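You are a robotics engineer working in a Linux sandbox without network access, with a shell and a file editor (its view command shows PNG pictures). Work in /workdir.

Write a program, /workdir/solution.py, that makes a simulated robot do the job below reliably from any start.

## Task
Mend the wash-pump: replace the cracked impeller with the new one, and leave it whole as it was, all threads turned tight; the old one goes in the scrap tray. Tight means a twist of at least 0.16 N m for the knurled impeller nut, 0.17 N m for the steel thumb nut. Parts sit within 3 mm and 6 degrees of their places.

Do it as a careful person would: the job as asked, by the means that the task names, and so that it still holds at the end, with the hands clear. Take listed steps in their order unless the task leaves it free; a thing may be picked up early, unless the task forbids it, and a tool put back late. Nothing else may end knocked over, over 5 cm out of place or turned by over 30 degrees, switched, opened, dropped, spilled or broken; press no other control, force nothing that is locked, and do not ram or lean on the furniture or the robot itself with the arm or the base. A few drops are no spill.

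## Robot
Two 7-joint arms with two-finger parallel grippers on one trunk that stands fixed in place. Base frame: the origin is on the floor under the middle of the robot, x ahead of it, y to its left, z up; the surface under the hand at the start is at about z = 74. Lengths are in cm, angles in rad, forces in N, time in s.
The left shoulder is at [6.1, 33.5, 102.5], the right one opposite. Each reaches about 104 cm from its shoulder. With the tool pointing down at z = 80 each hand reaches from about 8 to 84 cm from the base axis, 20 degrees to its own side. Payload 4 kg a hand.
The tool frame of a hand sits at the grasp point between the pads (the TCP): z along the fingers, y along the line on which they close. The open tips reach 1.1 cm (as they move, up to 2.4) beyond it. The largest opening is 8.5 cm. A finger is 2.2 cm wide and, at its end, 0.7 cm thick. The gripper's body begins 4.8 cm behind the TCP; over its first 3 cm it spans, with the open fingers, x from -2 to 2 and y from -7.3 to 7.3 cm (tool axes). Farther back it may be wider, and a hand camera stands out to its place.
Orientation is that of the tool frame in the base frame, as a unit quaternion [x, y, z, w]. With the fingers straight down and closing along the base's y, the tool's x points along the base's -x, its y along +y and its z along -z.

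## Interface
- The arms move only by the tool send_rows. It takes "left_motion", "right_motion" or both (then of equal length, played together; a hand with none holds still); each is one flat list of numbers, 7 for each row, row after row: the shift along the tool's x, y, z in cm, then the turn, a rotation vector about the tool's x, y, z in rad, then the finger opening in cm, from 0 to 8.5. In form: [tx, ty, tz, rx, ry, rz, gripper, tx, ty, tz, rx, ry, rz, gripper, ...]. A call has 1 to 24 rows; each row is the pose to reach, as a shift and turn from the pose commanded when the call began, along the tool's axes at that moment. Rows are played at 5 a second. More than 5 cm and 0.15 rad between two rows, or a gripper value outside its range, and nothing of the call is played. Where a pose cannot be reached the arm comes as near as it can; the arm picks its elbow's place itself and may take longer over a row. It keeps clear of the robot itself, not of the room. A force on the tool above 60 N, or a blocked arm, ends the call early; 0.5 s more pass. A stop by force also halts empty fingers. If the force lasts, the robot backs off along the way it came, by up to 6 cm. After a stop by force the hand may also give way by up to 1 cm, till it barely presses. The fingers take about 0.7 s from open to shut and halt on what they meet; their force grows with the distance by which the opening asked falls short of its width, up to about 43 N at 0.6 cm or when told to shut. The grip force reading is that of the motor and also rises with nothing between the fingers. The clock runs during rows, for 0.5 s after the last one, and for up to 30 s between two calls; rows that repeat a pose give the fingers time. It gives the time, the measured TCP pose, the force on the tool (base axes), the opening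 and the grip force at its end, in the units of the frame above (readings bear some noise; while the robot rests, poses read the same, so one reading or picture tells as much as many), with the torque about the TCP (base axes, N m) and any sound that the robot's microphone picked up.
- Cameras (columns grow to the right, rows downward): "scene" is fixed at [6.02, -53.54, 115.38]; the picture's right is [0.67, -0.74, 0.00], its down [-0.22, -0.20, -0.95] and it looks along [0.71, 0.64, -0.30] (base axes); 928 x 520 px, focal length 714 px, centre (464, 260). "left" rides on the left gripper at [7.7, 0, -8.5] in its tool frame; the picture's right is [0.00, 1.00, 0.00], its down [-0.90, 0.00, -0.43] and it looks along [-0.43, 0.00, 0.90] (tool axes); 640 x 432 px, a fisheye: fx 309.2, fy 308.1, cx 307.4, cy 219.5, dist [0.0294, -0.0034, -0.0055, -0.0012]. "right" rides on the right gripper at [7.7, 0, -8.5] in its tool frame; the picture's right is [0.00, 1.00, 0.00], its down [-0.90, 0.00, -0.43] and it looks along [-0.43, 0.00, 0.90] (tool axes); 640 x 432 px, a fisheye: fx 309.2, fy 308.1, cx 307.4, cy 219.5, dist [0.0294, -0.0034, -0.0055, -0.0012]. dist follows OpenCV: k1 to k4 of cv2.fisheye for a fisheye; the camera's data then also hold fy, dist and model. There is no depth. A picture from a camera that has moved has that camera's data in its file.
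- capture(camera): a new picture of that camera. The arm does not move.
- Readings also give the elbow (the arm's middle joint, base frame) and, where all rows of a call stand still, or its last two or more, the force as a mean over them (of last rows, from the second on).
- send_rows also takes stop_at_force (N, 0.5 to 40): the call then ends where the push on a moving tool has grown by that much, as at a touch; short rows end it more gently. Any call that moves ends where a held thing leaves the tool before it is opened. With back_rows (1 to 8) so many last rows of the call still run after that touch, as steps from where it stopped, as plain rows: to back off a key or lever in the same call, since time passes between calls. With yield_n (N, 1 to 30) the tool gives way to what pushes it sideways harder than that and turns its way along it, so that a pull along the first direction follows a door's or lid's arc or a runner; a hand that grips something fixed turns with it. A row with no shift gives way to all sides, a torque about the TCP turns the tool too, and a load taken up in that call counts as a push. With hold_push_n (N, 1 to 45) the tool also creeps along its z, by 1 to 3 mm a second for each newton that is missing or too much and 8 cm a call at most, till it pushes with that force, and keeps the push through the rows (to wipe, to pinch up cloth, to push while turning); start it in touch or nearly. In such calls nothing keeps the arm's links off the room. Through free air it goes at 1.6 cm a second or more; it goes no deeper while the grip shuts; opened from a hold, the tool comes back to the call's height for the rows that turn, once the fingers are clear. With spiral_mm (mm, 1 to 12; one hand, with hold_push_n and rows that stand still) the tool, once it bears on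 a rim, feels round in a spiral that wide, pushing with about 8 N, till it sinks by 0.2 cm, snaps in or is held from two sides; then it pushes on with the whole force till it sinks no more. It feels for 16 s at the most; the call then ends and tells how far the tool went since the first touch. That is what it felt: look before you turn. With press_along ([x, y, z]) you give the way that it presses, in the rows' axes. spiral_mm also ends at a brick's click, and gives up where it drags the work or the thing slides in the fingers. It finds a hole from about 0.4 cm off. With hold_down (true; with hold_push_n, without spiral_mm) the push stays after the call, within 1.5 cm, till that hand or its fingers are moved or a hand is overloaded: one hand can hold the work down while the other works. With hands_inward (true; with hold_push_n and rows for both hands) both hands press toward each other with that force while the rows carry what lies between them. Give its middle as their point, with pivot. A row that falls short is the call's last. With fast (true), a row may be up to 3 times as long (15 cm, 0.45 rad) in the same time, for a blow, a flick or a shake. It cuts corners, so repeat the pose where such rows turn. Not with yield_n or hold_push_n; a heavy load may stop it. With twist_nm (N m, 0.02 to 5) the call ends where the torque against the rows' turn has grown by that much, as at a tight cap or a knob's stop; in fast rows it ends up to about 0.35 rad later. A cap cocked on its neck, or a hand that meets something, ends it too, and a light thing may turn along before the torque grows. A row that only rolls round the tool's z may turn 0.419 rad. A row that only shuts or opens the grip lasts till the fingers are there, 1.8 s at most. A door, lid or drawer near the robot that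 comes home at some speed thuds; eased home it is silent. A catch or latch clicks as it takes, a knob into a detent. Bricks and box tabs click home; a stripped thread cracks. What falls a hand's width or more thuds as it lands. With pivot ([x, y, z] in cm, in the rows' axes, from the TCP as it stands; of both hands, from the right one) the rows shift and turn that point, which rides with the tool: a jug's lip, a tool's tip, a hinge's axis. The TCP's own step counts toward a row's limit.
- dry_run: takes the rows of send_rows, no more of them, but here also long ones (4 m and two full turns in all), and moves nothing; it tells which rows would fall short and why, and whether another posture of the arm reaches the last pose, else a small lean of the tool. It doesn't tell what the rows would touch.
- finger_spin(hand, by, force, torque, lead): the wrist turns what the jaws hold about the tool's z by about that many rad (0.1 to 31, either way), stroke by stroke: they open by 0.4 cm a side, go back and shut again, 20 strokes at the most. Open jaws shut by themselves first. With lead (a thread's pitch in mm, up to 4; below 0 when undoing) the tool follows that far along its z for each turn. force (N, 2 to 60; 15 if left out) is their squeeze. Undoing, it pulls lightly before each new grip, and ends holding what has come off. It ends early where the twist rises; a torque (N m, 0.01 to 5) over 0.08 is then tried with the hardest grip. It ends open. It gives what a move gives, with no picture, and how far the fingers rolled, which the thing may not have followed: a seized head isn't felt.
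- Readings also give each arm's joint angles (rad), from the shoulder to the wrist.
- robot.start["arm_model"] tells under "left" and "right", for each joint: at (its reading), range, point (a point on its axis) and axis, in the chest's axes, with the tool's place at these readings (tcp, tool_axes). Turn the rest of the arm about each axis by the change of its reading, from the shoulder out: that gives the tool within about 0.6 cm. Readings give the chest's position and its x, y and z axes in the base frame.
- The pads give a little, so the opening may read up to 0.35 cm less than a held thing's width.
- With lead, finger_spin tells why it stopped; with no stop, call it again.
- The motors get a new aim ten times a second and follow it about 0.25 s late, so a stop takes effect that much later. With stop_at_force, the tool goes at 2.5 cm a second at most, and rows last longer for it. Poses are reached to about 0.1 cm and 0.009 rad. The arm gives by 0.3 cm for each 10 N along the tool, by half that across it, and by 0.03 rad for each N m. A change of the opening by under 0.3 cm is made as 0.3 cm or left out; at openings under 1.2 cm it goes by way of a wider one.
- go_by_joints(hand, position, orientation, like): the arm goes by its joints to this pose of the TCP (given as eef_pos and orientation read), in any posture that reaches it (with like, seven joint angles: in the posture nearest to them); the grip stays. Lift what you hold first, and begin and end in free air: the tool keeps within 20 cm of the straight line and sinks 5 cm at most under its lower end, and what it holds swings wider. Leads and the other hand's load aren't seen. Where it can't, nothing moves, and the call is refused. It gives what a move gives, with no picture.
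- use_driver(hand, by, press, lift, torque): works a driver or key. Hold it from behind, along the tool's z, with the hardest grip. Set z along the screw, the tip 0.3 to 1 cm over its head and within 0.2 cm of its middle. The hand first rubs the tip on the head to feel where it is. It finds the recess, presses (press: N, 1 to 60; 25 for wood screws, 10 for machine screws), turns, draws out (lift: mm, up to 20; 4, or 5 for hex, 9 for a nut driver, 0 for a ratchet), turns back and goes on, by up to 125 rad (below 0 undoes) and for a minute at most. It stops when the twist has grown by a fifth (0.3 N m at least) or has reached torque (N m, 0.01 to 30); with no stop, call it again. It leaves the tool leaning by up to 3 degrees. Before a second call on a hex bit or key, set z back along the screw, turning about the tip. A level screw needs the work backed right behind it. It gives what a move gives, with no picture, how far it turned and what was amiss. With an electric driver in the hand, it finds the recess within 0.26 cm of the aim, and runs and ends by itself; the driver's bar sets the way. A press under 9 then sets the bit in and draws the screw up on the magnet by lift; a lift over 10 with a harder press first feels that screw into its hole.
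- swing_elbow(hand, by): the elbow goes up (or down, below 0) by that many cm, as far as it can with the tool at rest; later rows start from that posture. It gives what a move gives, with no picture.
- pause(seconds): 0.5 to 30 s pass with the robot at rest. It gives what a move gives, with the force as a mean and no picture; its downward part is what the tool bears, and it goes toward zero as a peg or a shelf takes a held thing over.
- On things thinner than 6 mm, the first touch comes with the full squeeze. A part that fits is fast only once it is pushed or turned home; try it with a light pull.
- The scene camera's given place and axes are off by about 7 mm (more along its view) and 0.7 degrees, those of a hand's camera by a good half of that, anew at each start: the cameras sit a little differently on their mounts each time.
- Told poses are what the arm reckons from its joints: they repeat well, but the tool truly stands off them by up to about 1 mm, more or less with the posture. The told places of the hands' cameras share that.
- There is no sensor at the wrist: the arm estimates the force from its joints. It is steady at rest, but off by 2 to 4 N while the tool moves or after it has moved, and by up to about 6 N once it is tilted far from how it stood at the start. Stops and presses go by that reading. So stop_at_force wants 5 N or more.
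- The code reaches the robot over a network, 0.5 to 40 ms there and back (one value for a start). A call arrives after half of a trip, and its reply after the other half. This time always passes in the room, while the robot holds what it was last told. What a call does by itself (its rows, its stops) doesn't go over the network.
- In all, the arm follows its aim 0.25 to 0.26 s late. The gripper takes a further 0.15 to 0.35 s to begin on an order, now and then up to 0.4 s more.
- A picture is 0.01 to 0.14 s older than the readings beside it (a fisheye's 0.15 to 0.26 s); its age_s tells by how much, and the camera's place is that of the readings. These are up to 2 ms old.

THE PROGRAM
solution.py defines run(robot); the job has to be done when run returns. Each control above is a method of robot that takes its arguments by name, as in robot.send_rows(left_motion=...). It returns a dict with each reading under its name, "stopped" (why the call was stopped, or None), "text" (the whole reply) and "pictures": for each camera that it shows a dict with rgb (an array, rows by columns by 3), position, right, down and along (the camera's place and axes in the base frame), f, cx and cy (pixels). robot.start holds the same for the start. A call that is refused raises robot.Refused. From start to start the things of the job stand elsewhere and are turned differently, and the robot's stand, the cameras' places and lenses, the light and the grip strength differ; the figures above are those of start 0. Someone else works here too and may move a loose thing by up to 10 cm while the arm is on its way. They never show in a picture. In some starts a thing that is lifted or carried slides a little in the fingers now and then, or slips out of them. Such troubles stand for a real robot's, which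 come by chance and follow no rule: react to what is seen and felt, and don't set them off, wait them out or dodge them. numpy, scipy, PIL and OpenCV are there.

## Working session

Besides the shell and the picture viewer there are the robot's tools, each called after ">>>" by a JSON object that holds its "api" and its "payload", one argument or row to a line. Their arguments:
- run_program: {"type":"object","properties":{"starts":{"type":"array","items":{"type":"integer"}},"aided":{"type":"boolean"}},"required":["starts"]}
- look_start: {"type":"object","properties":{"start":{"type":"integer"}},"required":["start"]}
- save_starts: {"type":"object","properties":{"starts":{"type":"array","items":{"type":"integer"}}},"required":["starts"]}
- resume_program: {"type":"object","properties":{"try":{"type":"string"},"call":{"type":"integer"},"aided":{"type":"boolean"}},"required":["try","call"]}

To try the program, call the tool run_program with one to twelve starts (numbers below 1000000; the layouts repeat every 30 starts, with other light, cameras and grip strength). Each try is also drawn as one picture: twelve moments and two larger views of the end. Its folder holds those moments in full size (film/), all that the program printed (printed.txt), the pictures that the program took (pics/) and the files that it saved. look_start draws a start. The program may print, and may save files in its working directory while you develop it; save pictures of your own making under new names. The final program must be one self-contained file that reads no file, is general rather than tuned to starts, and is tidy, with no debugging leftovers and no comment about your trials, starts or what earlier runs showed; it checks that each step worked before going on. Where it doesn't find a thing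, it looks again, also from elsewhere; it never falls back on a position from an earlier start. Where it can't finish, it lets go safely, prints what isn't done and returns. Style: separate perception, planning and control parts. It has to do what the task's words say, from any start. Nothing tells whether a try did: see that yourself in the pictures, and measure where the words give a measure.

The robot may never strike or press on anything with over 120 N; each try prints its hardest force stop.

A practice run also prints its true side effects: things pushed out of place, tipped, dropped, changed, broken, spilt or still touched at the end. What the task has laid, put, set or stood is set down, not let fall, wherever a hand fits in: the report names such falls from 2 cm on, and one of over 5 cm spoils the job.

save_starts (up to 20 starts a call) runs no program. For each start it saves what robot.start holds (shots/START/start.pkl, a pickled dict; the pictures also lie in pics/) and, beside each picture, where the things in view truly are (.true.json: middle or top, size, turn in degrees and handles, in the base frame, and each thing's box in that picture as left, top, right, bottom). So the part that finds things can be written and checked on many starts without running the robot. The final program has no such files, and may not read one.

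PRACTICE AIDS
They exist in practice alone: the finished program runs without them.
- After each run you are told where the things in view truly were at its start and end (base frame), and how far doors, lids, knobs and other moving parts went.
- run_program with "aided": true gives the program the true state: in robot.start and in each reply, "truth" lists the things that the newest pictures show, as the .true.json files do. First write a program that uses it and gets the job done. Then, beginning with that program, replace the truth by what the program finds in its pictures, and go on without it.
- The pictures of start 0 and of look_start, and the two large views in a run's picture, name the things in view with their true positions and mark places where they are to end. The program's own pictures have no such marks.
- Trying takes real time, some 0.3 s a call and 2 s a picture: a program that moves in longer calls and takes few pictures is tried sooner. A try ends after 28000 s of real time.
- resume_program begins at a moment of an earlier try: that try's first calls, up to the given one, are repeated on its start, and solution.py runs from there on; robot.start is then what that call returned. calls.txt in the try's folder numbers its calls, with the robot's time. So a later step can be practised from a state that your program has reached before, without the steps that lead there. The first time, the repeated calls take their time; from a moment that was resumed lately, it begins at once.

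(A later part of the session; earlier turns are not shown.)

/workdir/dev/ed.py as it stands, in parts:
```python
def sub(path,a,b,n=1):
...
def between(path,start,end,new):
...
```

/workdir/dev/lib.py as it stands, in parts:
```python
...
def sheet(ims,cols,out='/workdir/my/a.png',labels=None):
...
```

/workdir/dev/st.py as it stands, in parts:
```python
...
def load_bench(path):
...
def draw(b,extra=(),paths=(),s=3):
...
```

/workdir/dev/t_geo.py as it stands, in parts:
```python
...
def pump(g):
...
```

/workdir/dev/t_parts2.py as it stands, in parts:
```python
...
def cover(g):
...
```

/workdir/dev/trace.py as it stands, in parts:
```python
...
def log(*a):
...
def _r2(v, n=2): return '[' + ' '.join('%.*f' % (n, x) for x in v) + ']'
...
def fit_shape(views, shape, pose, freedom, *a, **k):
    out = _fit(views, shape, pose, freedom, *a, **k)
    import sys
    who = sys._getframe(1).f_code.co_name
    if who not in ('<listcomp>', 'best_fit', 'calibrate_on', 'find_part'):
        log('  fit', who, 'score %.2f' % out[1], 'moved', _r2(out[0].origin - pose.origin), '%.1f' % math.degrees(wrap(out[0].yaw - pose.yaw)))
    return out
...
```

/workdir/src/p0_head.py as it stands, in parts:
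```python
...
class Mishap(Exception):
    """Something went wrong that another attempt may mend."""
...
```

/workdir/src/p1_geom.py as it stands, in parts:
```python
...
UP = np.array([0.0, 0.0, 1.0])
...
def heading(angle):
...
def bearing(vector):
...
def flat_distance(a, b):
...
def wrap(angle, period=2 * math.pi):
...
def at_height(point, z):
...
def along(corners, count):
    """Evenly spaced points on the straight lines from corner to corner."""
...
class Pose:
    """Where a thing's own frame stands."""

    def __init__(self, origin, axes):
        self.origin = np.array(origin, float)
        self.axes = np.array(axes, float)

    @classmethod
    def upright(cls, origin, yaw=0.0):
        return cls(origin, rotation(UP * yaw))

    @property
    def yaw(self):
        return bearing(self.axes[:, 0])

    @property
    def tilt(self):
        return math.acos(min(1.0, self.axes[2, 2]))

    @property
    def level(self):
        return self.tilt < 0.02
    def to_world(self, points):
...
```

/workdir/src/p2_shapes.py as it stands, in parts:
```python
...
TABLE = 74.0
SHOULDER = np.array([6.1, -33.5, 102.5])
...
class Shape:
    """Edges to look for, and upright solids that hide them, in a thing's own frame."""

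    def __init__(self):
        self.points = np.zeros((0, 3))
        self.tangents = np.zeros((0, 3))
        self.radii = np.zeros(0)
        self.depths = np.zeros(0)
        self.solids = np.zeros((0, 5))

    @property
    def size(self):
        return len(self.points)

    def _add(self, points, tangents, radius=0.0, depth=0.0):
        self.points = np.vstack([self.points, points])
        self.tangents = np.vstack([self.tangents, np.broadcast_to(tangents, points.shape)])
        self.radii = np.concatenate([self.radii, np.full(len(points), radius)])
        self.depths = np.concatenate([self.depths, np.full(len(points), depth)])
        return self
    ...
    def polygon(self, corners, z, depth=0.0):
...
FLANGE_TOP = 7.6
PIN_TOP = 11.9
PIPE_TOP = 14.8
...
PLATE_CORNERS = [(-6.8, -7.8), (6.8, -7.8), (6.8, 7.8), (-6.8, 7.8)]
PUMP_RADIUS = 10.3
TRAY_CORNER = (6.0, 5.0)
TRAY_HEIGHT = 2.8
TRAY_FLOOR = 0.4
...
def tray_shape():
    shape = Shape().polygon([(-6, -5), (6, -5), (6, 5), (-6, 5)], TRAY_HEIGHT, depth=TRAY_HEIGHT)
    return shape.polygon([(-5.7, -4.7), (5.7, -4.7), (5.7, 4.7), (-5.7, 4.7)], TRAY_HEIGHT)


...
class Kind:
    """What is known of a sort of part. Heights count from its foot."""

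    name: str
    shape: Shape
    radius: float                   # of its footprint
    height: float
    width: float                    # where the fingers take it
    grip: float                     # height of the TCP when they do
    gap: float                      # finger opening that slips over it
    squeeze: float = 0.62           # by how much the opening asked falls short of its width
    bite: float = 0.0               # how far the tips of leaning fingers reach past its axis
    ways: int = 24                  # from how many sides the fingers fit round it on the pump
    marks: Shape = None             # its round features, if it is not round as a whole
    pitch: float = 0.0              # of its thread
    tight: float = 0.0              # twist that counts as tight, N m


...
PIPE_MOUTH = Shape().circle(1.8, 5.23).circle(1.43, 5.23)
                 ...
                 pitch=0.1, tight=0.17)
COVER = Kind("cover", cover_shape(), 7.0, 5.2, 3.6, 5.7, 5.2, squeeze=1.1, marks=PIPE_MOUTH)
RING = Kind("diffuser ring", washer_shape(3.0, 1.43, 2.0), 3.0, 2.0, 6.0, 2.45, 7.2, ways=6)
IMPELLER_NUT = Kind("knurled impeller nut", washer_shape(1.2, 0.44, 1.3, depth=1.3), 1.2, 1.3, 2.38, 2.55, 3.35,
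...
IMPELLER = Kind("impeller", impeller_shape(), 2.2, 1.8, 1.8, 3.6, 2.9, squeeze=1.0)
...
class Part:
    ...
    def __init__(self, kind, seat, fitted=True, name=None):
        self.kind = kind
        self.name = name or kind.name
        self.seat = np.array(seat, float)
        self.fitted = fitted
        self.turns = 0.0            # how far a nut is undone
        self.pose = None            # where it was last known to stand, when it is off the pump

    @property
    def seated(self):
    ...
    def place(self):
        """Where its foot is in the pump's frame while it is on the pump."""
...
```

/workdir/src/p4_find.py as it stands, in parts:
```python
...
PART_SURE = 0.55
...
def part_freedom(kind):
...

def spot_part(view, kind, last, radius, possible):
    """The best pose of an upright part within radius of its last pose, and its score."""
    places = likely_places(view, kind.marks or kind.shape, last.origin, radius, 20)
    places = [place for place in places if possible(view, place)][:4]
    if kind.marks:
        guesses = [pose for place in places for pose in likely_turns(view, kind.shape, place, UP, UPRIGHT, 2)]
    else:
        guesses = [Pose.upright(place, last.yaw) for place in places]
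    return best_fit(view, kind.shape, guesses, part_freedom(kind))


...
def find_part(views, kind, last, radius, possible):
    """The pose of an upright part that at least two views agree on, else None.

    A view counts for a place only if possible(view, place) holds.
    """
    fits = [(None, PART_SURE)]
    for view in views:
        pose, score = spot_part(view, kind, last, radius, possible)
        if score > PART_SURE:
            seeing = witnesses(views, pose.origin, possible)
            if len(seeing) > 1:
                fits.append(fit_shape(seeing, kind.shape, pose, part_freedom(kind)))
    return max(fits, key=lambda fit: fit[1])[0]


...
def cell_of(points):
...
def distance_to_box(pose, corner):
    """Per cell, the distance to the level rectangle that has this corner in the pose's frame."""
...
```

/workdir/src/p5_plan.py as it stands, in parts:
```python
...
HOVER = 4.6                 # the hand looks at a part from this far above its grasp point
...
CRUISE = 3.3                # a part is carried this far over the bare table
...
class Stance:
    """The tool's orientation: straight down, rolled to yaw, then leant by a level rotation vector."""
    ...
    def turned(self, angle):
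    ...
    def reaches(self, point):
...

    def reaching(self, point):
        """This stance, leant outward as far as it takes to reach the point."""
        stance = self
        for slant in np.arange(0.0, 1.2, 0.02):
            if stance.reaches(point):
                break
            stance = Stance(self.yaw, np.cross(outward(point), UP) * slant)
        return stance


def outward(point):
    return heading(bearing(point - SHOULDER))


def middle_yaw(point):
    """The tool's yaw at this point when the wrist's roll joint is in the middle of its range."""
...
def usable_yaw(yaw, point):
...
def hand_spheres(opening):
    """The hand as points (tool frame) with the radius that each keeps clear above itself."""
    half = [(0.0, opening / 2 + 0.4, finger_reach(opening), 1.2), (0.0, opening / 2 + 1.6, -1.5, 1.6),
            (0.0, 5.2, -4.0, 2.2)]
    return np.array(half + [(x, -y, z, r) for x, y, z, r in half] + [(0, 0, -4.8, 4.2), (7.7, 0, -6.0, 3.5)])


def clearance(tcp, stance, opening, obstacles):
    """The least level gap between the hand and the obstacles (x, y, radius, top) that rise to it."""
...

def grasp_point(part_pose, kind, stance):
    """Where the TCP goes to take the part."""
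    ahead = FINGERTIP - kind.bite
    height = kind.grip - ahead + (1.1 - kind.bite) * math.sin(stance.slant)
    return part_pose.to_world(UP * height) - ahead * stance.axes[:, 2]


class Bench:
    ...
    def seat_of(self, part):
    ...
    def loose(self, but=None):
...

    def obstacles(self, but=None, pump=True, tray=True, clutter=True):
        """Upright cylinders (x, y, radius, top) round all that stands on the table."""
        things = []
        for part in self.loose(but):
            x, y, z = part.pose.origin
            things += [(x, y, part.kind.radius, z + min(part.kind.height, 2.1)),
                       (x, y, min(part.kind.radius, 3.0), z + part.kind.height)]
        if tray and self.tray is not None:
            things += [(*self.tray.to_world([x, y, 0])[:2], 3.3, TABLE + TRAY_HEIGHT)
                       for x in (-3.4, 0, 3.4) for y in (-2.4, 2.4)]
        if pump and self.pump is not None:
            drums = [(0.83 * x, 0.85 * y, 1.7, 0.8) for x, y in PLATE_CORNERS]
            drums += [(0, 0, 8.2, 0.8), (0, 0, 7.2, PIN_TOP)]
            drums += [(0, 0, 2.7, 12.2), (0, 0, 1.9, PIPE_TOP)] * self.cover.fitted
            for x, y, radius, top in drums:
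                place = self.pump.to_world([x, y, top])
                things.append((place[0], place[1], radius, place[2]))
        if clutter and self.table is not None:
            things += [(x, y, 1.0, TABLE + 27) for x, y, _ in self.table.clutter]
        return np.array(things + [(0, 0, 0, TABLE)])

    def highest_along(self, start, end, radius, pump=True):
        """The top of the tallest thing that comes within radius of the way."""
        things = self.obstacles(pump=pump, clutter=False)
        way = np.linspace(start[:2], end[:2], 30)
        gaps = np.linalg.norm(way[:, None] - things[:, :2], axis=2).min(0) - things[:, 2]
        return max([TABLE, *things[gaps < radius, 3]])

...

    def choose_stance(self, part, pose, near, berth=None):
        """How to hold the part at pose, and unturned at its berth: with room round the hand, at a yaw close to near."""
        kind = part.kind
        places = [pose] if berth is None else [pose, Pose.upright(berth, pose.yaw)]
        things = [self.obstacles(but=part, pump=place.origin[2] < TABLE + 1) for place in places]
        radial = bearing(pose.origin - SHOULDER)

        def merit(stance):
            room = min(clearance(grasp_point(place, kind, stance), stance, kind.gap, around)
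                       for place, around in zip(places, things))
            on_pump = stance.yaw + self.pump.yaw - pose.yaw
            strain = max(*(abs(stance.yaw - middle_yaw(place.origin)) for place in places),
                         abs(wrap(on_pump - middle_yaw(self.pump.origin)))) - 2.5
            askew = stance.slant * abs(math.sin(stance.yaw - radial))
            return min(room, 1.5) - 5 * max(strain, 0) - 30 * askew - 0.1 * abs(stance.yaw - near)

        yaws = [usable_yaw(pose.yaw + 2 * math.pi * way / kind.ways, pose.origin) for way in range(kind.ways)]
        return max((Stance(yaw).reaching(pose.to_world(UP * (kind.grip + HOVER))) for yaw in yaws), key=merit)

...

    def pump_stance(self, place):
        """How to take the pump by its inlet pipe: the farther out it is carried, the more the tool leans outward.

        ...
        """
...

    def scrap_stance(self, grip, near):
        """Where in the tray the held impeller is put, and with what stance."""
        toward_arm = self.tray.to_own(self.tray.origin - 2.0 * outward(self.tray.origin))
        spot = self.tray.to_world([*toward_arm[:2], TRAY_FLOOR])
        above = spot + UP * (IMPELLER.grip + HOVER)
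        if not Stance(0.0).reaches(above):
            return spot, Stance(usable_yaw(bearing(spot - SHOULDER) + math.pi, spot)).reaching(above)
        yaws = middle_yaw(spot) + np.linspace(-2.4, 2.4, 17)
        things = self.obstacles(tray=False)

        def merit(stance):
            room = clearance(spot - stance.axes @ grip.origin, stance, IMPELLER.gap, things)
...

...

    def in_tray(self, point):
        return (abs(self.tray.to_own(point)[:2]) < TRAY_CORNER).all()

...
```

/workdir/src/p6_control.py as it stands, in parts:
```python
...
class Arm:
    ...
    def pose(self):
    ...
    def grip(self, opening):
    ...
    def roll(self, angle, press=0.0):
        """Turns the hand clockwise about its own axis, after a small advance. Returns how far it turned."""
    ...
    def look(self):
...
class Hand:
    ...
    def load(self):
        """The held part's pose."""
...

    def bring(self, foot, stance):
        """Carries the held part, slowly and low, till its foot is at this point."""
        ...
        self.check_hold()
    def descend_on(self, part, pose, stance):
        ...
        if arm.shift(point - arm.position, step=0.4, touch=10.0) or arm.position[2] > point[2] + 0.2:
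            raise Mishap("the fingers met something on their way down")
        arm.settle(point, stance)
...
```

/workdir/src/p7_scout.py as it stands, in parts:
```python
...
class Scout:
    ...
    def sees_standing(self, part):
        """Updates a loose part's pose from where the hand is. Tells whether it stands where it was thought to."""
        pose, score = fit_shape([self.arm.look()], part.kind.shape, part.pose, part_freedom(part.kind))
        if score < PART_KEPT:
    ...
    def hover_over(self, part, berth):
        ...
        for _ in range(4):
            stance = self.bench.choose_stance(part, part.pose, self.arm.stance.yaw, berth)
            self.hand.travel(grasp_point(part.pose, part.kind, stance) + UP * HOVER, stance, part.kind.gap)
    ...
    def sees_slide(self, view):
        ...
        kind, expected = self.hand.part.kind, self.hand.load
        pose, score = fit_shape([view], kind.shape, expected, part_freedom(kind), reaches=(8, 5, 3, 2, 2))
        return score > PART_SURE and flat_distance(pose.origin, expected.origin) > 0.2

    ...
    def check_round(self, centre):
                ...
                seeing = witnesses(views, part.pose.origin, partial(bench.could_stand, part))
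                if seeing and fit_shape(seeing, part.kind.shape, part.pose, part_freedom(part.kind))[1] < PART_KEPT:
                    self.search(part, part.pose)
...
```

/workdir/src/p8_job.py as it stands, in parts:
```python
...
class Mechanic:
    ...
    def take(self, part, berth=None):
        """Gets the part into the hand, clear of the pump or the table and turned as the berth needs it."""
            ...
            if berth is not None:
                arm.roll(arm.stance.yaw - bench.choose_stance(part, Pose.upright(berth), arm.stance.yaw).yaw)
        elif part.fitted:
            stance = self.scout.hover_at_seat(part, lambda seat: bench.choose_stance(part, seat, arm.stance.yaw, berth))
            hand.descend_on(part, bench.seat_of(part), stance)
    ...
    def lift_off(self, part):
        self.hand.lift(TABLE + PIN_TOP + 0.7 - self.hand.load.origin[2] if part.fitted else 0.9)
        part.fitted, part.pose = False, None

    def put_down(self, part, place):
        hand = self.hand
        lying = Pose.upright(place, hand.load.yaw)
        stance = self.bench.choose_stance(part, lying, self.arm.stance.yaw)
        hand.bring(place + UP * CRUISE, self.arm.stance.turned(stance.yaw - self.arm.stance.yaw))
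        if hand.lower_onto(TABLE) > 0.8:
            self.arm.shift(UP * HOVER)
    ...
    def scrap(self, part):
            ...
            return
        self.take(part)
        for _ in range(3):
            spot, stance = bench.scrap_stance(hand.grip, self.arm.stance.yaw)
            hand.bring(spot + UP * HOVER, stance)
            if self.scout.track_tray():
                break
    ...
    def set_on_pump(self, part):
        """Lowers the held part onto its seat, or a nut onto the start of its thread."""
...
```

```bash
cd /workdir; cat > dev/t_st.py <<'EOF'
exec(open('/workdir/dev/lib.py').read()); exec(open('/workdir/dev/st.py').read())
b=load_bench('/workdir/runs/023_start17/state_17.pkl'); p=b.thumb_nuts[2]; p.pose=Pose.upright([64.73,2.45,74],0.62)
print(b.tray.origin,b.tray.yaw,middle_yaw(p.pose.origin))
for y in np.arange(-5.2,0.4,0.3):
    s=Stance(y); g=grasp_point(p.pose,p.kind,s)
    print('%.1f'%y,*['%.2f'%clearance(g,s,p.kind.gap,b.obstacles(but=p,**k)) for k in (dict(),dict(tray=False),dict(pump=False))],end=' | ')
sheet([draw(b,s=5)],1)
EOF
python3 dev/t_st.py; for s in 13 19 28 15; do echo; echo == $s; grep -v "  pic" runs/023_start$s/trace.txt | grep -B3 -A9 "recover\| ! " | grep -v "turn_nut\|close_on" | cut -c1-190 | head -22; done
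```

```text
[64.37329387 12.08514208 74.        ] 1.0926845283982078 -2.399954861859441
-5.2 -4.77 -4.77 0.48 | -4.9 -6.23 -6.23 1.09 | -4.6 -6.10 -6.10 1.08 | -4.3 -4.49 -4.49 0.48 | -4.0 -2.30 -2.30 -0.11 | -3.7 -1.56 -1.56 -0.61 | -3.4 -2.43 -2.43 -0.93 | -3.1 -2.56 -2.56 -1.00 | -2.8 -1.92 -1.92 -0.79 | -2.5 -0.71 -0.71 -0.36 | -2.2 0.20 0.59 0.20 | -1.9 0.59 0.59 0.80 | -1.6 0.59 0.59 1.36 | -1.3 0.59 0.59 0.77 | -1.0 0.16 0.47 0.16 | -0.7 -0.98 -0.98 -0.39 | -0.4 -2.10 -2.10 -0.81 | -0.1 -2.60 -2.60 -1.00 | 0.2 -2.31 -2.31 -0.92 | 
== 13
 234  493.3 pulls_free  -> True p[61.71, -3.76, 87.94] F[0.4, -0.7, -1.0] op 2.44 23.0 turns 6.88 true [61.7, -3.7, 85.9] -158/1
 236  496.6 ! lift 1.450 Mishap('it is not in the fingers')
 238  498.5 back_off  -> None p[61.66, -3.76, 93.97] F[1.8, 1.1, -2.2] op 3.25 0.0 turns 6.88 true [61.7, -3.7, 85.5] 121/0
 250  513.3   calibrate P[63.80 -9.20 74.00] 171.8/0.0 0.674
 250  513.3 study_pump  -> None P[63.80 -9.20 74.00] 171.8/0.0 true [63.9, -9.1, 80.0] -98/0 mount [-0.398 -0.172 0.201 -0.002 -0.003 0.002]
 250  513.3   fit sees_on_pump score 0.74 moved [0.03 0.02 0.06] 0.0
 250  513.3 sees_on_pump thumb nut 3  -> True None true [61.7, -3.7, 85.5] 121/0
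 250  513.3 search thumb nut 3 P[61.68 -3.69 86.61] 48.2/0.5 -> None None true [61.7, -3.7, 85.5] 121/0
 262  528.0 check_round [61.70 -3.73 89.38] -> None 
 262  528.0 recover thumb nut 3 -> None 
 267  538.1   fit track_pump score 0.78 moved [0.04 -0.01 0.00] 0.3
 267  538.1 track_pump  -> True P[63.84 -9.21 74.00] 172.1/0.0 true [63.9, -9.1, 80.0] -98/0
 267  538.1 hover_at_seat thumb nut 3  -> S(-5.16 0.00) 
 274  551.1 pulls_free  -> False p[61.65, -3.86, 87.7] F[0.9, 2.0, 2.0] op 2.39 38.5 turns 7.73 true [61.7, -3.8, 85.5] 123/0
 283  568.4 pulls_free  -> True p[61.7, -3.84, 88.0] F[1.4, 0.3, -1.9] op 2.47 22.7 turns 8.60 true [61.6, -3.7, 85.8] 72/0

== 19
 399  802.2 track_pump  -> True P[65.18 -16.55 74.00] 163.8/0.0 true [65.1, -16.6, 80.0] -106/0
 399  802.2 hover_at_seat cracked impeller  -> S(-0.54 0.00) 
 403  809.7 ! lift 4.750 Mishap('it is not in the fingers')
 405  811.8 back_off  -> None p[65.12, -16.49, 93.34] F[0.5, -1.7, -0.5] op 2.91 0.1 true [65.1, -16.6, 82.8] -96/0
 417  825.5   calibrate P[65.16 -16.55 74.00] 163.8/0.0 0.780
 417  825.5 study_pump  -> None P[65.16 -16.55 74.00] 163.8/0.0 true [65.1, -16.6, 80.0] -106/0 mount [-0.064 0.038 -0.183 0.007 0.001 -0.001]
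 417  825.5   fit sees_on_pump score 0.69 moved [0.01 0.04 0.01] 0.0
 417  825.5 sees_on_pump cracked impeller  -> True None true [65.1, -16.6, 82.8] -96/0
 417  825.5 search cracked impeller P[65.15 -16.50 85.15] 163.8/0.0 -> None None true [65.1, -16.6, 82.8] -96/0
 429  839.2   fit check_round score 0.86 moved [0.01 0.00 0.00] 0.0
 429  839.2   fit check_round score 0.84 moved [0.01 -0.01 0.00] 0.0
 429  839.2   fit check_round score 0.84 moved [-0.00 0.06 0.00] 0.0
 429  839.2   fit check_round score 0.88 moved [0.03 0.06 0.00] 0.0
 429  839.2   fit check_round score 0.86 moved [0.02 0.03 0.00] 0.0
 429  839.2 check_round [65.16 -16.51 88.77] -> None 
 429  839.2 recover cracked impeller -> None 
 432  841.8   fit track_pump score 0.81 moved [0.01 -0.01 0.00] 0.2
 432  841.8 track_pump  -> True P[65.17 -16.56 74.00] 164.0/0.0 true [65.1, -16.6, 80.0] -106/0
 432  841.8 hover_at_seat cracked impeller  -> S(-0.54 0.00) 
 435  849.7 lift 4.700 -> None p[65.17, -16.64, 90.2] F[0.1, -0.6, -1.2] op 1.67 39.0 true [65.1, -16.6, 87.5] -97/0
 435  849.7 scrap_stance P[0.03 0.00 3.59] -15.2/179.6 -0.545 -> [70.25 9.43 74.40] S(-2.55 0.18) 
 443  860.9   fit track_tray score 0.71 moved [0.03 -0.31 0.00] 0.3

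== 28
 679 1168.0   fit check_round score 0.83 moved [0.05 -0.02 0.00] 0.0
 679 1168.0   fit check_round score 0.71 moved [-0.07 -0.03 0.00] 3.2
 679 1168.0 check_round [63.77 -9.73 91.97] -> None 
 679 1168.0 recover cover -> None 
 683 1173.1   fit sees_standing score 0.69 moved [0.05 -0.00 0.00] 3.2
 683 1173.1 sees_standing cover -> True P[63.18 7.31 74.00] -156.9/0.0 true [63.4, 7.3, 76.6] -67/0
 683 1173.1 hover_over cover None -> S(-0.44 0.00) 
 687 1180.0 lift 0.900 -> None p[63.13, 7.3, 80.63] F[-3.8, 0.5, -3.2] op 3.6 41.4 true [63.4, 7.4, 77.5] -67/0
 687 1180.0 fitting_stance cover P[63.13 7.30 74.92] -156.9/0.0 S(-0.44 0.00) -> S(-0.57 0.00) 
 690 1185.4   fit sees_slide score 0.69 moved [-0.02 0.02 0.00] -0.0
 690 1185.4 sees_slide  -> False 
 690 1185.4   fit track_pump score 0.79 moved [0.04 -0.01 0.00] -0.0

== 15
 749 1330.9 search thumb nut 2 P[65.91 -29.56 77.25] -47.7/0.6 -> None P[63.22 -32.09 74.00] -47.7/0.0 true [63.1, -32.1, 74.7] 36/0
 761 1344.8   fit check_round score 0.82 moved [-0.01 -0.01 0.00] 0.0
 761 1344.8 check_round [65.92 -29.54 80.00] -> None 
 761 1344.8 recover thumb nut 2 -> None 
 765 1348.7   fit sees_standing score 0.59 moved [-0.04 0.03 0.00] 0.0
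 765 1348.7 sees_standing thumb nut 2 -> True P[63.18 -32.06 74.00] -47.7/0.0 true [63.1, -32.1, 74.7] 36/0
 765 1348.7 hover_over thumb nut 2 None -> S(-5.02 0.00) 
 769 1354.9 lift 0.900 -> None p[63.23, -32.05, 77.74] F[-2.5, -0.5, -1.0] op 2.37 24.8 turns 6.00 true [63.2, -32.1, 75.6] 36/0
 769 1354.9 fitting_stance thumb nut 2 P[63.21 -32.10 74.95] -47.5/0.0 S(-5.02 0.00) -> S(-5.02 0.00) 
 772 1359.3 back_off  -> None p[69.07, -25.28, 87.93] F[-0.1, -0.6, -1.7] op 3.29 0.1 turns 6.00 true [68.3, -27.8, 74.7] 64/0
 784 1373.6 find_on_table thumb nut 2  P[69.08 -25.35 80.51] -47.5/0.0 18.000 -> True P[68.33 -27.77 74.00] -47.5/0.0 true [68.3, -27.8, 74.7] 64/0
 784 1373.6 search thumb nut 2 P[69.08 -25.35 80.51] -47.5/0.0 -> None P[68.33 -27.77 74.00] -47.5/0.0 true [68.3, -27.8, 74.7] 64/0
 796 1387.6   fit check_round score 0.81 moved [0.00 -0.00 0.00] 0.0
 796 1387.6 check_round [69.10 -25.30 83.30] -> None 
 796 1387.6 recover thumb nut 2 -> None 
 800 1391.4   fit sees_standing score 0.81 moved [-0.01 0.04 0.00] 0.0
 800 1391.4 sees_standing thumb nut 2 -> True P[68.32 -27.73 74.00] -47.5/0.0 true [68.3, -27.8, 74.7] 64/0
 800 1391.4 hover_over thumb nut 2 None -> S(-4.76 0.00) 
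 806 1399.7 lift 0.900 -> None p[68.33, -27.7, 77.77] F[-0.6, -0.8, -1.3] op 2.48 26.0 turns 6.00 true [68.4, -27.8, 75.7] 64/0
 806 1399.7 fitting_stance thumb nut 2 P[68.34 -27.72 74.99] -47.5/0.5 S(-4.75 0.01) -> S(-4.75 0.00) 
 810 1405.1   fit sees_slide score 0.60 moved [0.02 0.02 0.00] 0.0
 810 1405.1 sees_slide  -> False 
```

```bash
cd /workdir; grep -v "  pic" runs/023_start28/trace.txt | awk '/STEP 14/{f=1} f' | head -24 | cut -c1-190; echo; grep -v "  pic" runs/023_start19/trace.txt | awk '/STEP 15/{f=1} f' | head -14 | cut -c1-190; for s in 0 5 6 13 19 28 10 11 12 14 15 17; do grep -h "fit sees_slide" runs/023_start$s/trace.txt | awk '{printf "%s/%s,%s,%s ", $6,$8,$9,$11}'; echo; done
```

```text
 610 1089.5 == STEP 14 fit the cover (1966 s)
 615 1094.0   fit sees_standing score 0.76 moved [0.01 0.04 0.00] -0.0
 615 1094.0 sees_standing cover -> True P[63.22 7.31 74.00] -165.0/0.0 true [63.5, 7.3, 76.6] -75/0
 615 1094.0 hover_over cover None -> S(-3.93 0.00) 
 622 1102.2 close_on cover P[63.22 7.31 74.00] -165.0/0.0 -> None p[63.21, 7.3, 79.7] F[-2.9, 0.5, -0.2] op 3.47 37.9 true [63.5, 7.3, 76.7] -75/0
 623 1103.3 lift 0.900 -> None p[63.23, 7.27, 80.58] F[-2.9, 0.3, -1.5] op 3.47 37.4 true [63.5, 7.3, 77.6] -75/0
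 623 1103.3 fitting_stance cover P[63.24 7.25 74.83] -165.0/0.3 S(-3.93 0.00) -> S(-3.92 0.00) 
 626 1108.9   fit sees_slide score 0.21 moved [-0.02 0.03 0.00] 2.1
 626 1108.9 sees_slide  -> False 
 626 1108.9   fit track_pump score 0.76 moved [-0.01 -0.02 0.00] 0.2
 626 1108.9 track_pump  -> True P[63.84 -9.64 74.00] -164.3/0.0 true [63.9, -9.7, 80.0] -75/0
 626 1108.9 fitting_stance cover P[63.91 -9.62 86.67] -164.5/0.3 S(-3.92 0.00) -> S(-3.92 0.00) 
 632 1114.6 lower_onto 83.600 -> 2.148 p[63.81, -9.7, 91.56] F[-2.3, 1.9, 1.0] op 3.32 41.9 true [64.0, -9.5, 88.5] -67/0
 636 1118.6 lower_onto 83.600 -> 2.190 p[63.96, -9.67, 91.59] F[-3.3, 0.2, 0.5] op 3.32 41.1 true [64.1, -9.5, 88.5] -67/0
 643 1125.1 lower_onto 83.600 -> 2.179 p[63.76, -9.6, 91.56] F[-3.3, 0.7, -0.2] op 3.32 41.1 true [63.9, -9.5, 88.5] -67/0
 650 1131.6 lower_onto 83.600 -> 2.180 p[63.84, -9.56, 91.55] F[-4.4, 1.4, 1.7] op 3.32 40.9 true [64.0, -9.4, 88.5] -67/0
 657 1137.9 lower_onto 83.600 -> 2.190 p[63.81, -9.69, 91.56] F[-2.7, -0.8, 0.7] op 3.32 41.4 true [63.9, -9.5, 88.5] -67/0
 662 1148.9 lower_onto 74.000 -> -0.124 p[63.35, 7.26, 79.64] F[-2.1, 1.9, -0.6] op 3.32 41.8 true [63.5, 7.4, 76.6] -67/0
 664 1151.7 back_off  -> None p[63.16, 7.29, 84.26] F[-3.0, 1.4, -1.5] op 5.24 0.0 true [63.4, 7.3, 76.6] -67/0
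 666 1152.8   fit sees_standing score 0.48 moved [-0.23 0.05 0.00] 4.2
 666 1152.8 sees_standing cover -> True P[63.13 7.31 74.00] -160.1/0.0 true [63.4, 7.3, 76.6] -67/0
 666 1152.8 put_down cover [63.20 7.20 74.00] -> None 
 679 1168.0   fit check_round score 0.83 moved [0.05 -0.02 0.00] 0.0
 679 1168.0   fit check_round score 0.71 moved [-0.07 -0.03 0.00] 3.2

 630 1150.5 == STEP 15 fit the thumb nut 1 (2086 s)
 635 1158.2   fit sees_standing score 0.74 moved [0.03 0.06 0.00] 0.0
 635 1158.2 sees_standing thumb nut 1 -> True P[62.46 -28.73 74.00] -132.6/0.0 true [62.4, -28.8, 74.7] -65/0
 635 1158.2 hover_over thumb nut 1 None -> S(-5.46 0.00) 
 638 1163.0 close_on thumb nut 1 P[62.46 -28.73 74.00] -132.6/0.0 -> None p[62.42, -28.77, 76.81] F[-1.0, -0.5, 0.8] op 2.36 33.6 turns 6.88 true [62.4, -28.8, 74.7] -61/0
 639 1164.0 lift 0.900 -> None p[62.38, -28.77, 77.73] F[0.4, -0.7, -3.3] op 2.36 33.4 turns 6.88 true [62.3, -28.8, 75.6] -61/0
 639 1164.0 fitting_stance thumb nut 1 P[62.39 -28.73 74.91] -132.6/0.1 S(-5.46 0.01) -> S(-5.12 0.00) 
 646 1171.2   fit sees_slide score 0.72 moved [-0.09 -0.19 0.00] 0.0
 646 1171.2 sees_slide  -> True 
 650 1179.4 lower_onto 74.000 -> 0.270 p[62.33, -28.81, 77.1] F[-0.4, -1.1, 1.4] op 2.36 33.8 turns 6.00 true [62.3, -28.9, 74.7] -41/0
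 652 1181.6 back_off  -> None p[62.29, -28.81, 81.71] F[-0.5, -1.1, -0.9] op 3.29 0.0 turns 6.00 true [62.3, -28.9, 74.7] -41/0
 654 1182.6   fit sees_standing score 0.83 moved [0.03 0.00 0.00] 0.0
 654 1182.6 sees_standing thumb nut 1 -> True P[62.37 -28.78 74.00] -112.4/0.0 true [62.3, -28.9, 74.7] -41/0
 654 1182.6 put_down thumb nut 1 [62.40 -28.80 74.00] -> None 
0.55/[-0.01,0.04,0.0 0.51/[-0.01,-0.04,0.0 0.26/[-0.12,0.06,0.0 0.65/[-0.02,0.02,0.0 0.65/[0.05,0.00,0.3 0.66/[-0.01,0.03,0.0 0.65/[-0.03,-0.01,0.0 0.76/[-0.06,0.08,0.0 
0.59/[-0.02,-0.03,0.0 0.65/[-0.04,-0.03,0.0 0.52/[-0.07,0.00,0.0 0.54/[-0.06,0.04,0.0 0.58/[-0.05,0.03,0.2 0.77/[-0.05,0.00,0.0 0.63/[-0.10,0.01,0.0 0.53/[0.04,-0.04,0.0 
0.57/[-0.02,0.00,0.0 0.66/[-0.01,0.05,0.0 0.54/[0.06,-0.00,0.0 0.66/[0.03,0.06,0.0 0.69/[0.05,0.07,-0.3 0.71/[-0.07,-0.00,0.0 0.64/[-0.12,-0.05,0.0 0.80/[-0.08,0.07,0.0 
0.66/[0.00,-0.00,0.0 0.63/[-0.04,0.03,0.0 0.46/[-0.05,0.01,0.0 0.64/[-0.05,-0.02,0.0 0.71/[-0.07,0.01,0.0 0.63/[-0.06,0.05,0.0 0.63/[-0.07,0.03,0.0 0.71/[-0.00,0.01,0.0 
0.57/[0.01,0.02,0.0 0.66/[0.11,-0.05,0.0 0.54/[-0.01,-0.04,0.0 0.68/[0.01,0.04,0.0 0.62/[-0.09,-0.11,-0.4 0.72/[-0.09,-0.19,0.0 0.89/[0.03,0.03,0.0 0.59/[0.00,0.04,0.0 0.81/[0.03,-0.03,0.0 
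0.55/[0.12,0.11,0.0 0.67/[-0.02,0.03,0.0 0.27/[-0.00,-0.04,0.0 0.50/[0.03,0.01,0.0 0.21/[-0.02,0.03,2.1 0.69/[-0.02,0.02,-0.0 0.60/[-0.08,0.06,0.0 0.74/[-0.06,-0.00,0.0 0.62/[-0.09,-0.01,0.0 
0.57/[0.03,0.00,0.0 0.66/[0.03,-0.05,0.0 0.51/[-0.01,-0.04,0.0 0.68/[-0.09,-0.03,0.0 0.63/[-0.07,0.01,0.0 0.73/[-0.09,0.07,0.0 0.76/[-0.04,0.09,0.0 0.70/[-0.14,-0.02,0.0 
0.50/[-0.02,0.06,0.0 0.80/[-0.02,0.13,0.0 0.55/[-0.08,-0.00,0.0 0.74/[-0.07,0.05,0.0 0.65/[-0.05,0.02,-0.0 0.84/[-0.07,0.06,0.0 0.74/[-0.06,0.02,0.0 0.70/[-0.11,-0.01,0.0 
0.61/[0.02,-0.08,0.0 0.63/[-0.01,-0.01,0.0 0.47/[0.06,0.08,0.0 0.65/[-0.01,-0.03,0.0 0.67/[0.02,-0.01,0.2 0.74/[-0.04,-0.07,0.0 0.76/[-0.01,-0.10,0.0 0.56/[0.08,-0.02,0.0 
0.60/[0.00,0.02,0.0 0.61/[0.01,0.02,0.0 0.33/[0.05,0.06,0.0 0.69/[-0.00,-0.02,0.0 0.67/[0.01,-0.01,0.1 0.78/[0.00,-0.03,0.0 0.67/[-0.06,-0.03,0.0 0.76/[-0.07,0.04,0.0 
0.64/[0.01,0.04,0.0 0.56/[0.05,0.06,0.0 0.35/[0.10,0.14,0.0 0.63/[0.07,0.08,0.0 0.64/[-0.00,0.04,0.4 0.74/[-0.03,0.05,0.0 0.60/[0.02,0.02,0.0 0.81/[0.00,-0.10,0.0 
0.58/[0.02,0.08,0.0 0.59/[0.03,-0.04,0.0 0.34/[-0.05,-0.08,0.0 0.66/[0.04,0.07,0.0 0.74/[-0.00,0.06,0.3 0.78/[0.04,0.09,0.0 0.73/[0.01,0.08,0.0 
```

```bash
cd /workdir; python3 - <<'EOF'
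import pickle,glob
d=pickle.load(open(sorted(glob.glob('shots/*/start.pkl'))[0],'rb'))
m=d['arm_model']['right']
for j in (m['joints'] if 'joints' in m else m): print(j)
EOF
grep -v "  pic" runs/023_start28/trace.txt | awk '/STEP 9/{f=1} /STEP 10/{f=0} f' | tail -9 | cut -c1-170
```

```text
at
range
point
axis
slides
tcp
tool_axes
 384  756.5 hover_at_seat cracked impeller  -> S(-1.56 0.00) 
 387  761.5 close_on cracked impeller P[63.86 -9.64 81.90] -164.2/0.0 -> None p[63.82, -9.66, 85.49] F[-2.7, 1.6, -0.9] op 1.71 36.5 true [63.8, -9.7, 82.8] -73/0
 388  765.2 lift 4.700 -> None p[63.81, -9.59, 90.15] F[-2.2, 1.9, -1.3] op 1.67 35.7 true [63.8, -9.6, 87.5] -70/0
 388  765.2 scrap_stance P[0.02 0.00 3.59] -104.8/179.7 -1.554 -> [83.58 12.87 74.40] S(-2.60 0.62) 
 395  775.4   fit track_tray score 0.74 moved [0.13 -0.07 0.00] -0.1
 395  775.4 track_tray  -> True P[85.43 13.83 74.00] 97.0/0.0
 396  779.2 lower_onto 74.400 -> -0.065 p[81.86, 11.86, 78.52] F[-2.7, 1.8, 2.6] op 1.67 35.6 true [83.2, 12.6, 76.3] -126/35
 398  781.5 back_off  -> None p[81.72, 11.71, 82.63] F[-2.7, 1.0, -1.7] op 2.88 0.1 true [83.5, 13.0, 75.3] -131/0
 400  782.5 sees_in_tray cracked impeller -> True 
```

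```bash
cd /workdir; python3 - <<'EOF'
import pickle,glob
d=pickle.load(open(sorted(glob.glob('shots/*/start.pkl'))[0],'rb'))
m=d['arm_model']['right']
print(m['range']); print(m['at']); print(m['point']); print(m['axis'])
EOF
cat > /tmp/e.py <<'EOF'
exec(open('/workdir/dev/ed.py').read())
sub('p2_shapes.py','''    ways: int = 24                  # from how many sides the fingers fit round it on the pump
''','''    ways: int = 24                  # from how many sides the fingers fit round it on the pump
    keyed: bool = False             # whether it goes back turned as it came off
''')
sub('p2_shapes.py','squeeze=1.1, marks=PIPE_MOUTH)','squeeze=1.1, keyed=True, marks=PIPE_MOUTH)')
sub('p2_shapes.py','7.2, ways=6)','7.2, ways=6, keyed=True)')
sub('p2_shapes.py','''when it is off the pump
''','''when it is off the pump
        self.blocked = []           # the hand's yaws at which the fingers did not get down to it there
''')
sub('p2_shapes.py','''    shape = Shape().polygon([(-6, -5), (6, -5), (6, 5), (-6, 5)], TRAY_HEIGHT, depth=TRAY_HEIGHT)''','''    shape = Shape().polygon(TRAY_CORNERS, TRAY_HEIGHT, depth=TRAY_HEIGHT)''')
sub('p2_shapes.py','TRAY_CORNER = (6.0, 5.0)','TRAY_CORNERS = [(-6.0, -5.0), (6.0, -5.0), (6.0, 5.0), (-6.0, 5.0)]')
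s=open('/workdir/src/p5_plan.py').read().replace('TRAY_CORNER)','TRAY_CORNERS[2])'); open('/workdir/src/p5_plan.py','w').write(s)
between('p5_plan.py','    def reaching(','def outward(','''
''')
sub('p5_plan.py','''    @property
    def axes(self):''','''    @classmethod
    def pitched(cls, yaw, pitch):
        """Leant with both fingertips level, the camera going up; down for a pitch below 0."""
        return cls(yaw, np.cross(UP, heading(yaw)) * pitch)

    @property
    def axes(self):''')
sub('p5_plan.py','''            (0.0, 5.2, -4.0, 2.2)]
    return np.array(half + [(x, -y, z, r) for x, y, z, r in half] + [(0, 0, -4.8, 4.2), (7.7, 0, -6.0, 3.5)])''','''            (0.0, 5.2, -4.0, 2.2), (0.0, 1.6, -4.8, 2.5)]
    return np.array(half + [(x, -y, z, r) for x, y, z, r in half] + [(0, 0, -7.8, 4.2), (7.7, 0, -6.0, 3.5)])''')
sub('p5_plan.py','''def grasp_point(''','''def merit(tcp, stance, opening, obstacles, near):
    """How well a stance suits at this place: room round the hand, reach, and little turning from the yaw near."""
    strain = max(abs(stance.yaw - middle_yaw(tcp)) - 2.5, 0) + 4 * (not stance.reaches(tcp + UP * HOVER))
    return min(clearance(tcp, stance, opening, obstacles), 1.5) - 5 * strain - 0.1 * abs(stance.yaw - near)


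def grasp_point(''')
between('p5_plan.py','    def obstacles(','    def highest_along(','''    def obstacles(self, but=None, pump=True, clutter=True):
        """Upright cylinders (x, y, radius, top) round all that stands on the table."""
        bodies = [(part.pose, [(0, 0, part.kind.radius, min(part.kind.height, 2.1)),
                               (0, 0, min(part.kind.radius, 3.0), part.kind.height)]) for part in self.loose(but)]
        bodies.append((self.tray, [(x, y, 0.3, TRAY_HEIGHT) for x, y in along(TRAY_CORNERS + TRAY_CORNERS[:1], 45)]))
        if pump:
            drums = [(x, y, 0.3, 0.8) for x, y in along(PLATE_CORNERS + PLATE_CORNERS[:1], 59)]
            drums += [(0, 0, 7.2, FLANGE_TOP), (0, 0, 3.4, PIN_TOP)]
            drums += [(*nut.seat[:2], 1.3, PIN_TOP) for nut in self.thumb_nuts]
            drums += [(5.2, 0, 1.7, PIN_TOP), (0, 0, 2.7, 12.2), (0, 0, 1.9, PIPE_TOP)] * self.cover.fitted
            bodies.append((self.pump, drums))
        things = [np.insert(pose.to_world([x, y, top]), 2, radius)
                  for pose, drums in bodies if pose is not None for x, y, radius, top in drums]
        if clutter and self.table is not None:
            things += [(x, y, 1.0, TABLE + 27) for x, y, _ in self.table.clutter]
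        return np.array(things + [(0, 0, 0, TABLE)])

''')
between('p5_plan.py','    def choose_stance(','    def pump_stance(','''    def taking_stance(self, part, near, berth):
        """How to take the part so that the hand need not turn on its way: upright, unless it cannot get there so."""
        kind, pose = part.kind, self.seat_of(part) if part.fitted else part.pose
        here, there = self.obstacles(but=part, pump=not part.fitted), self.obstacles(but=part)

        def score(stance):
            point = grasp_point(pose, kind, stance)
            total = merit(point, stance, kind.gap, here, near) - (1.3 + 2 * stance.slant) * (stance.slant > 0)
            total -= 2 * sum(abs(wrap(stance.yaw - yaw, math.pi)) < 0.4 for yaw in part.blocked)
            if berth is not None:
                return min(total, merit(point + berth - pose.origin, stance, kind.gap, there, near))
            on_pump = stance.yaw + (self.pump.yaw - pose.yaw) * kind.keyed
            return total - 5 * max(abs(wrap(on_pump - middle_yaw(self.pump.origin))) - 2.5, 0)

        yaws = [usable_yaw(pose.yaw + 2 * math.pi * way / kind.ways, pose.origin) for way in range(kind.ways)]
        pitches = [0.0] if part.fitted else np.arange(-7, 8) / 10
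        return max((Stance.pitched(yaw, pitch) for yaw in yaws for pitch in pitches), key=score)

    def leaving_stance(self, kind, grip, stances, place, near):
        """The best of these stances to put the held part down at a place."""
        things = self.obstacles()
        return max(stances, key=lambda stance: merit(place - stance.axes @ grip.origin, stance, kind.gap, things, near))

    def fitting_stance(self, part, load, stance):
        """How to hold a part over its seat, if it has the pose load at this stance."""
        seat = self.seat_of(part)
        if stance.slant < 0.02:
            stance = Stance(stance.yaw)
        if part.kind.keyed:
            yaw = usable_yaw(stance.yaw + seat.yaw - load.yaw, seat.origin)
        else:
            yaw = np.clip(stance.yaw, middle_yaw(seat.origin) - 2.5, middle_yaw(seat.origin) + 2.5)
        return stance.turned(yaw - stance.yaw)

''')
between('p5_plan.py','    def scrap_stance(','    def in_tray(','''    def scrap_stance(self, grip, near):
        """Where in the tray the held impeller is put, and with what stance: it leans only to reach a far tray."""
        spot = at_height(self.tray.origin - 1.6 * outward(self.tray.origin), TABLE + TRAY_FLOOR)
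        for pitch in np.arange(0.0, 1.2, 0.02):
            leaning = Stance.pitched(usable_yaw(bearing(spot - SHOULDER) + math.pi, spot), pitch)
            if leaning.reaches(spot - leaning.axes @ grip.origin + UP * HOVER):
                break
        stances = [leaning] if pitch else map(Stance, middle_yaw(spot) + np.linspace(-2.4, 2.4, 17))
        return spot, self.leaving_stance(IMPELLER, grip, stances, spot, near)

''')
sub('p5_plan.py','< TRAY_CORNERS[2]).all()','< TRAY_CORNERS[2]).all()')
sub('p6_control.py','''            raise Mishap("the fingers met''','''            part.blocked.append(stance.yaw)
            raise Mishap("the fingers met''')
sub('p6_control.py','''    def bring(self, foot''','''    def stance_for(self, place):
        """The present stance, turned about the vertical so as to put the held part down at this place."""
        now = self.arm.stance
        stances = [now.turned(angle) for angle in np.arange(-21, 22) * math.pi / 12]
        return self.bench.leaving_stance(self.part.kind, self.grip, stances, place, now.yaw)

    def bring(self, foot''')
sub('p8_job.py','''                arm.roll(arm.stance.yaw - bench.choose_stance(part, Pose.upright(berth), arm.stance.yaw).yaw)''','''                arm.roll(arm.stance.yaw - hand.stance_for(berth).yaw)''')
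sub('p8_job.py','''lambda seat: bench.choose_stance(part, seat, arm.stance.yaw, berth))''','''lambda _: bench.taking_stance(part, arm.stance.yaw, berth))''')
sub('p8_job.py','''        lying = Pose.upright(place, hand.load.yaw)
        stance = self.bench.choose_stance(part, lying, self.arm.stance.yaw)
        hand.bring(place + UP * CRUISE, self.arm.stance.turned(stance.yaw - self.arm.stance.yaw))
''','''        hand.bring(place + UP * CRUISE, hand.stance_for(place))
''')
sub('p8_job.py','''        part.fitted, part.pose = False, None
''','''        part.fitted, part.pose, part.blocked = False, None, []
''')
sub('p8_job.py','''            self.take(part)
            self.set_on_pump(part)
''','''            self.take(part)
            if self.arm.stance.slant > 0.05 and part.kind is not IMPELLER:
                raise Mishap("it is held askew")
            self.set_on_pump(part)
''')
sub('p7_scout.py','''self.bench.choose_stance(part, part.pose, self.arm.stance.yaw, berth)''','''self.bench.taking_stance(part, self.arm.stance.yaw, berth)''')
# converge fits of loose parts
sub('p4_find.py','''def spot_part(''','''def fit_part(views, kind, pose):
    """Fits a part from a rough pose, again and again till it stays put."""
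    for _ in range(5):
        before, (pose, score) = pose, fit_shape(views, kind.shape, pose, part_freedom(kind))
        if flat_distance(pose.origin, before.origin) < 0.15 and abs(wrap(pose.yaw - before.yaw)) < 0.015:
            break
    return pose, score


def spot_part(''')
sub('p4_find.py','fits.append(fit_shape(seeing, kind.shape, pose, part_freedom(kind)))','fits.append(fit_part(seeing, kind, pose))')
sub('p7_scout.py','fit_shape([self.arm.look()], part.kind.shape, part.pose, part_freedom(part.kind))','fit_part([self.arm.look()], part.kind, part.pose)')
sub('p7_scout.py','''fit_shape([view], kind.shape, expected, part_freedom(kind), reaches=(8, 5, 3, 2, 2))
        return score > PART_SURE and flat_distance(pose.origin, expected.origin) > 0.2''','''fit_part([view], kind, expected)
        off = flat_distance(pose.origin, expected.origin) > 0.2 or abs(wrap(pose.yaw - expected.yaw)) > 0.025
        return off and score > PART_SURE''')
sub('p7_scout.py','fit_shape(seeing, part.kind.shape, part.pose, part_freedom(part.kind))[1]','fit_part(seeing, part.kind, part.pose)[1]')
EOF
python3 /tmp/e.py; sed -i "s/'calibrate_on', 'find_part')/'calibrate_on', 'find_part', 'fit_part')/" dev/trace.py; cat >> dev/trace.py <<'EOF'
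_fp = fit_part
def fit_part(views, kind, pose):
    out = _fp(views, kind, pose)
    import sys
    who = sys._getframe(1).f_code.co_name
    if who != 'find_part': log('  fit', who, 'score %.2f' % out[1], 'moved', _r2(out[0].origin - pose.origin), '%.1f' % math.degrees(wrap(out[0].yaw - pose.yaw)))
    return out
EOF
dev/build.sh '{}'
cat > dev/t_st.py <<'EOF'
exec(open('/workdir/dev/lib.py').read()); exec(open('/workdir/dev/st.py').read())
b=load_bench('/workdir/runs/023_start17/state_17.pkl'); p=b.thumb_nuts[2]
for xy in [(64.73,2.45),(64.5,0.6),(73.5,-10),(74.5,-9),(78,-12),(84,-14),(55,-14),(54.5,-9),(63,-19)]:
    p.pose=Pose.upright([*xy,74],0.62); t0=time.time()
    s=b.taking_stance(p,-0.3,None); g=grasp_point(p.pose,p.kind,s)
    print(xy,'r %.1f'%flat_distance(p.pose.origin,b.pump.origin),'box %.1f'%distance_to_box(b.pump,PLATE_CORNERS[2])[cell_of(p.pose.origin)],'yaw %.2f'%s.yaw,s.axes[:,2].round(2),'camz %.2f'%s.axes[2,0],'room %.2f'%clearance(g,s,p.kind.gap,b.obstacles(but=p)),s.reaches(g+UP*HOVER),'%.2fs'%(time.time()-t0))
EOF
python3 dev/t_st.py
```

```text
[[-3.05433, 3.05433], [-2.19911, 2.19911], [-3.05433, 3.05433], [0.03491, 2.53073], [-3.05433, 3.05433], [-2.04204, 2.04204], [-3.05433, 3.05433]]
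[-0.51557, 0.52569, -1.18944, 1.39626, 0.48764, 1.53414, 2.5035]
[[6.0, -33.0, -12.84], [5.74, -33.47, 0.0], [14.61, -39.23, 18.2], [23.46, -43.97, 36.69], [39.85, -31.09, 36.29], [48.34, -24.76, 35.93], [48.4, -24.76, 19.18]]
[[0.0, 0.0, 1.0], [0.493, 0.87, 0.0], [-0.4366, 0.2474, -0.865], [-0.5151, 0.7196, 0.4658], [-0.8022, -0.5961, 0.0337], [-0.5965, 0.8026, -0.0027], [-0.004, 0.0005, 1.0]]
1957 solution.py
(64.73, 2.45) r 12.0 box 3.9 yaw -2.00 [ 0.  0. -1.] camz 0.00 room 1.01 True 0.12s
(64.5, 0.6) r 10.1 box 1.8 yaw -1.21 [ 0.  0. -1.] camz 0.00 room -0.63 True 0.12s
(73.5, -10) r 9.5 box 2.5 yaw -2.78 [ 0.  0. -1.] camz 0.00 room -1.45 True 0.12s
(74.5, -9) r 10.5 box 3.1 yaw -3.57 [ 0.09 -0.04 -1.  ] camz 0.10 room -0.79 True 0.12s
(78, -12) r 14.2 box 7.3 yaw -3.83 [ 0.15 -0.13 -0.98] camz 0.20 room 0.96 True 0.12s
(84, -14) r 20.5 box 13.6 yaw -0.17 [ 0.29 -0.05 -0.96] camz -0.30 room -0.02 True 0.12s
(55, -14) r 10.1 box 0.8 yaw -0.17 [ 0.  0. -1.] camz 0.00 room -1.20 True 0.12s
(54.5, -9) r 9.5 box 2.5 yaw -0.17 [ 0.2  -0.03 -0.98] camz -0.20 room 0.64 True 0.12s
(63, -19) r 9.5 box 1.5 yaw -4.88 [ 0.  0. -1.] camz 0.00 room -0.12 True 0.11s
```

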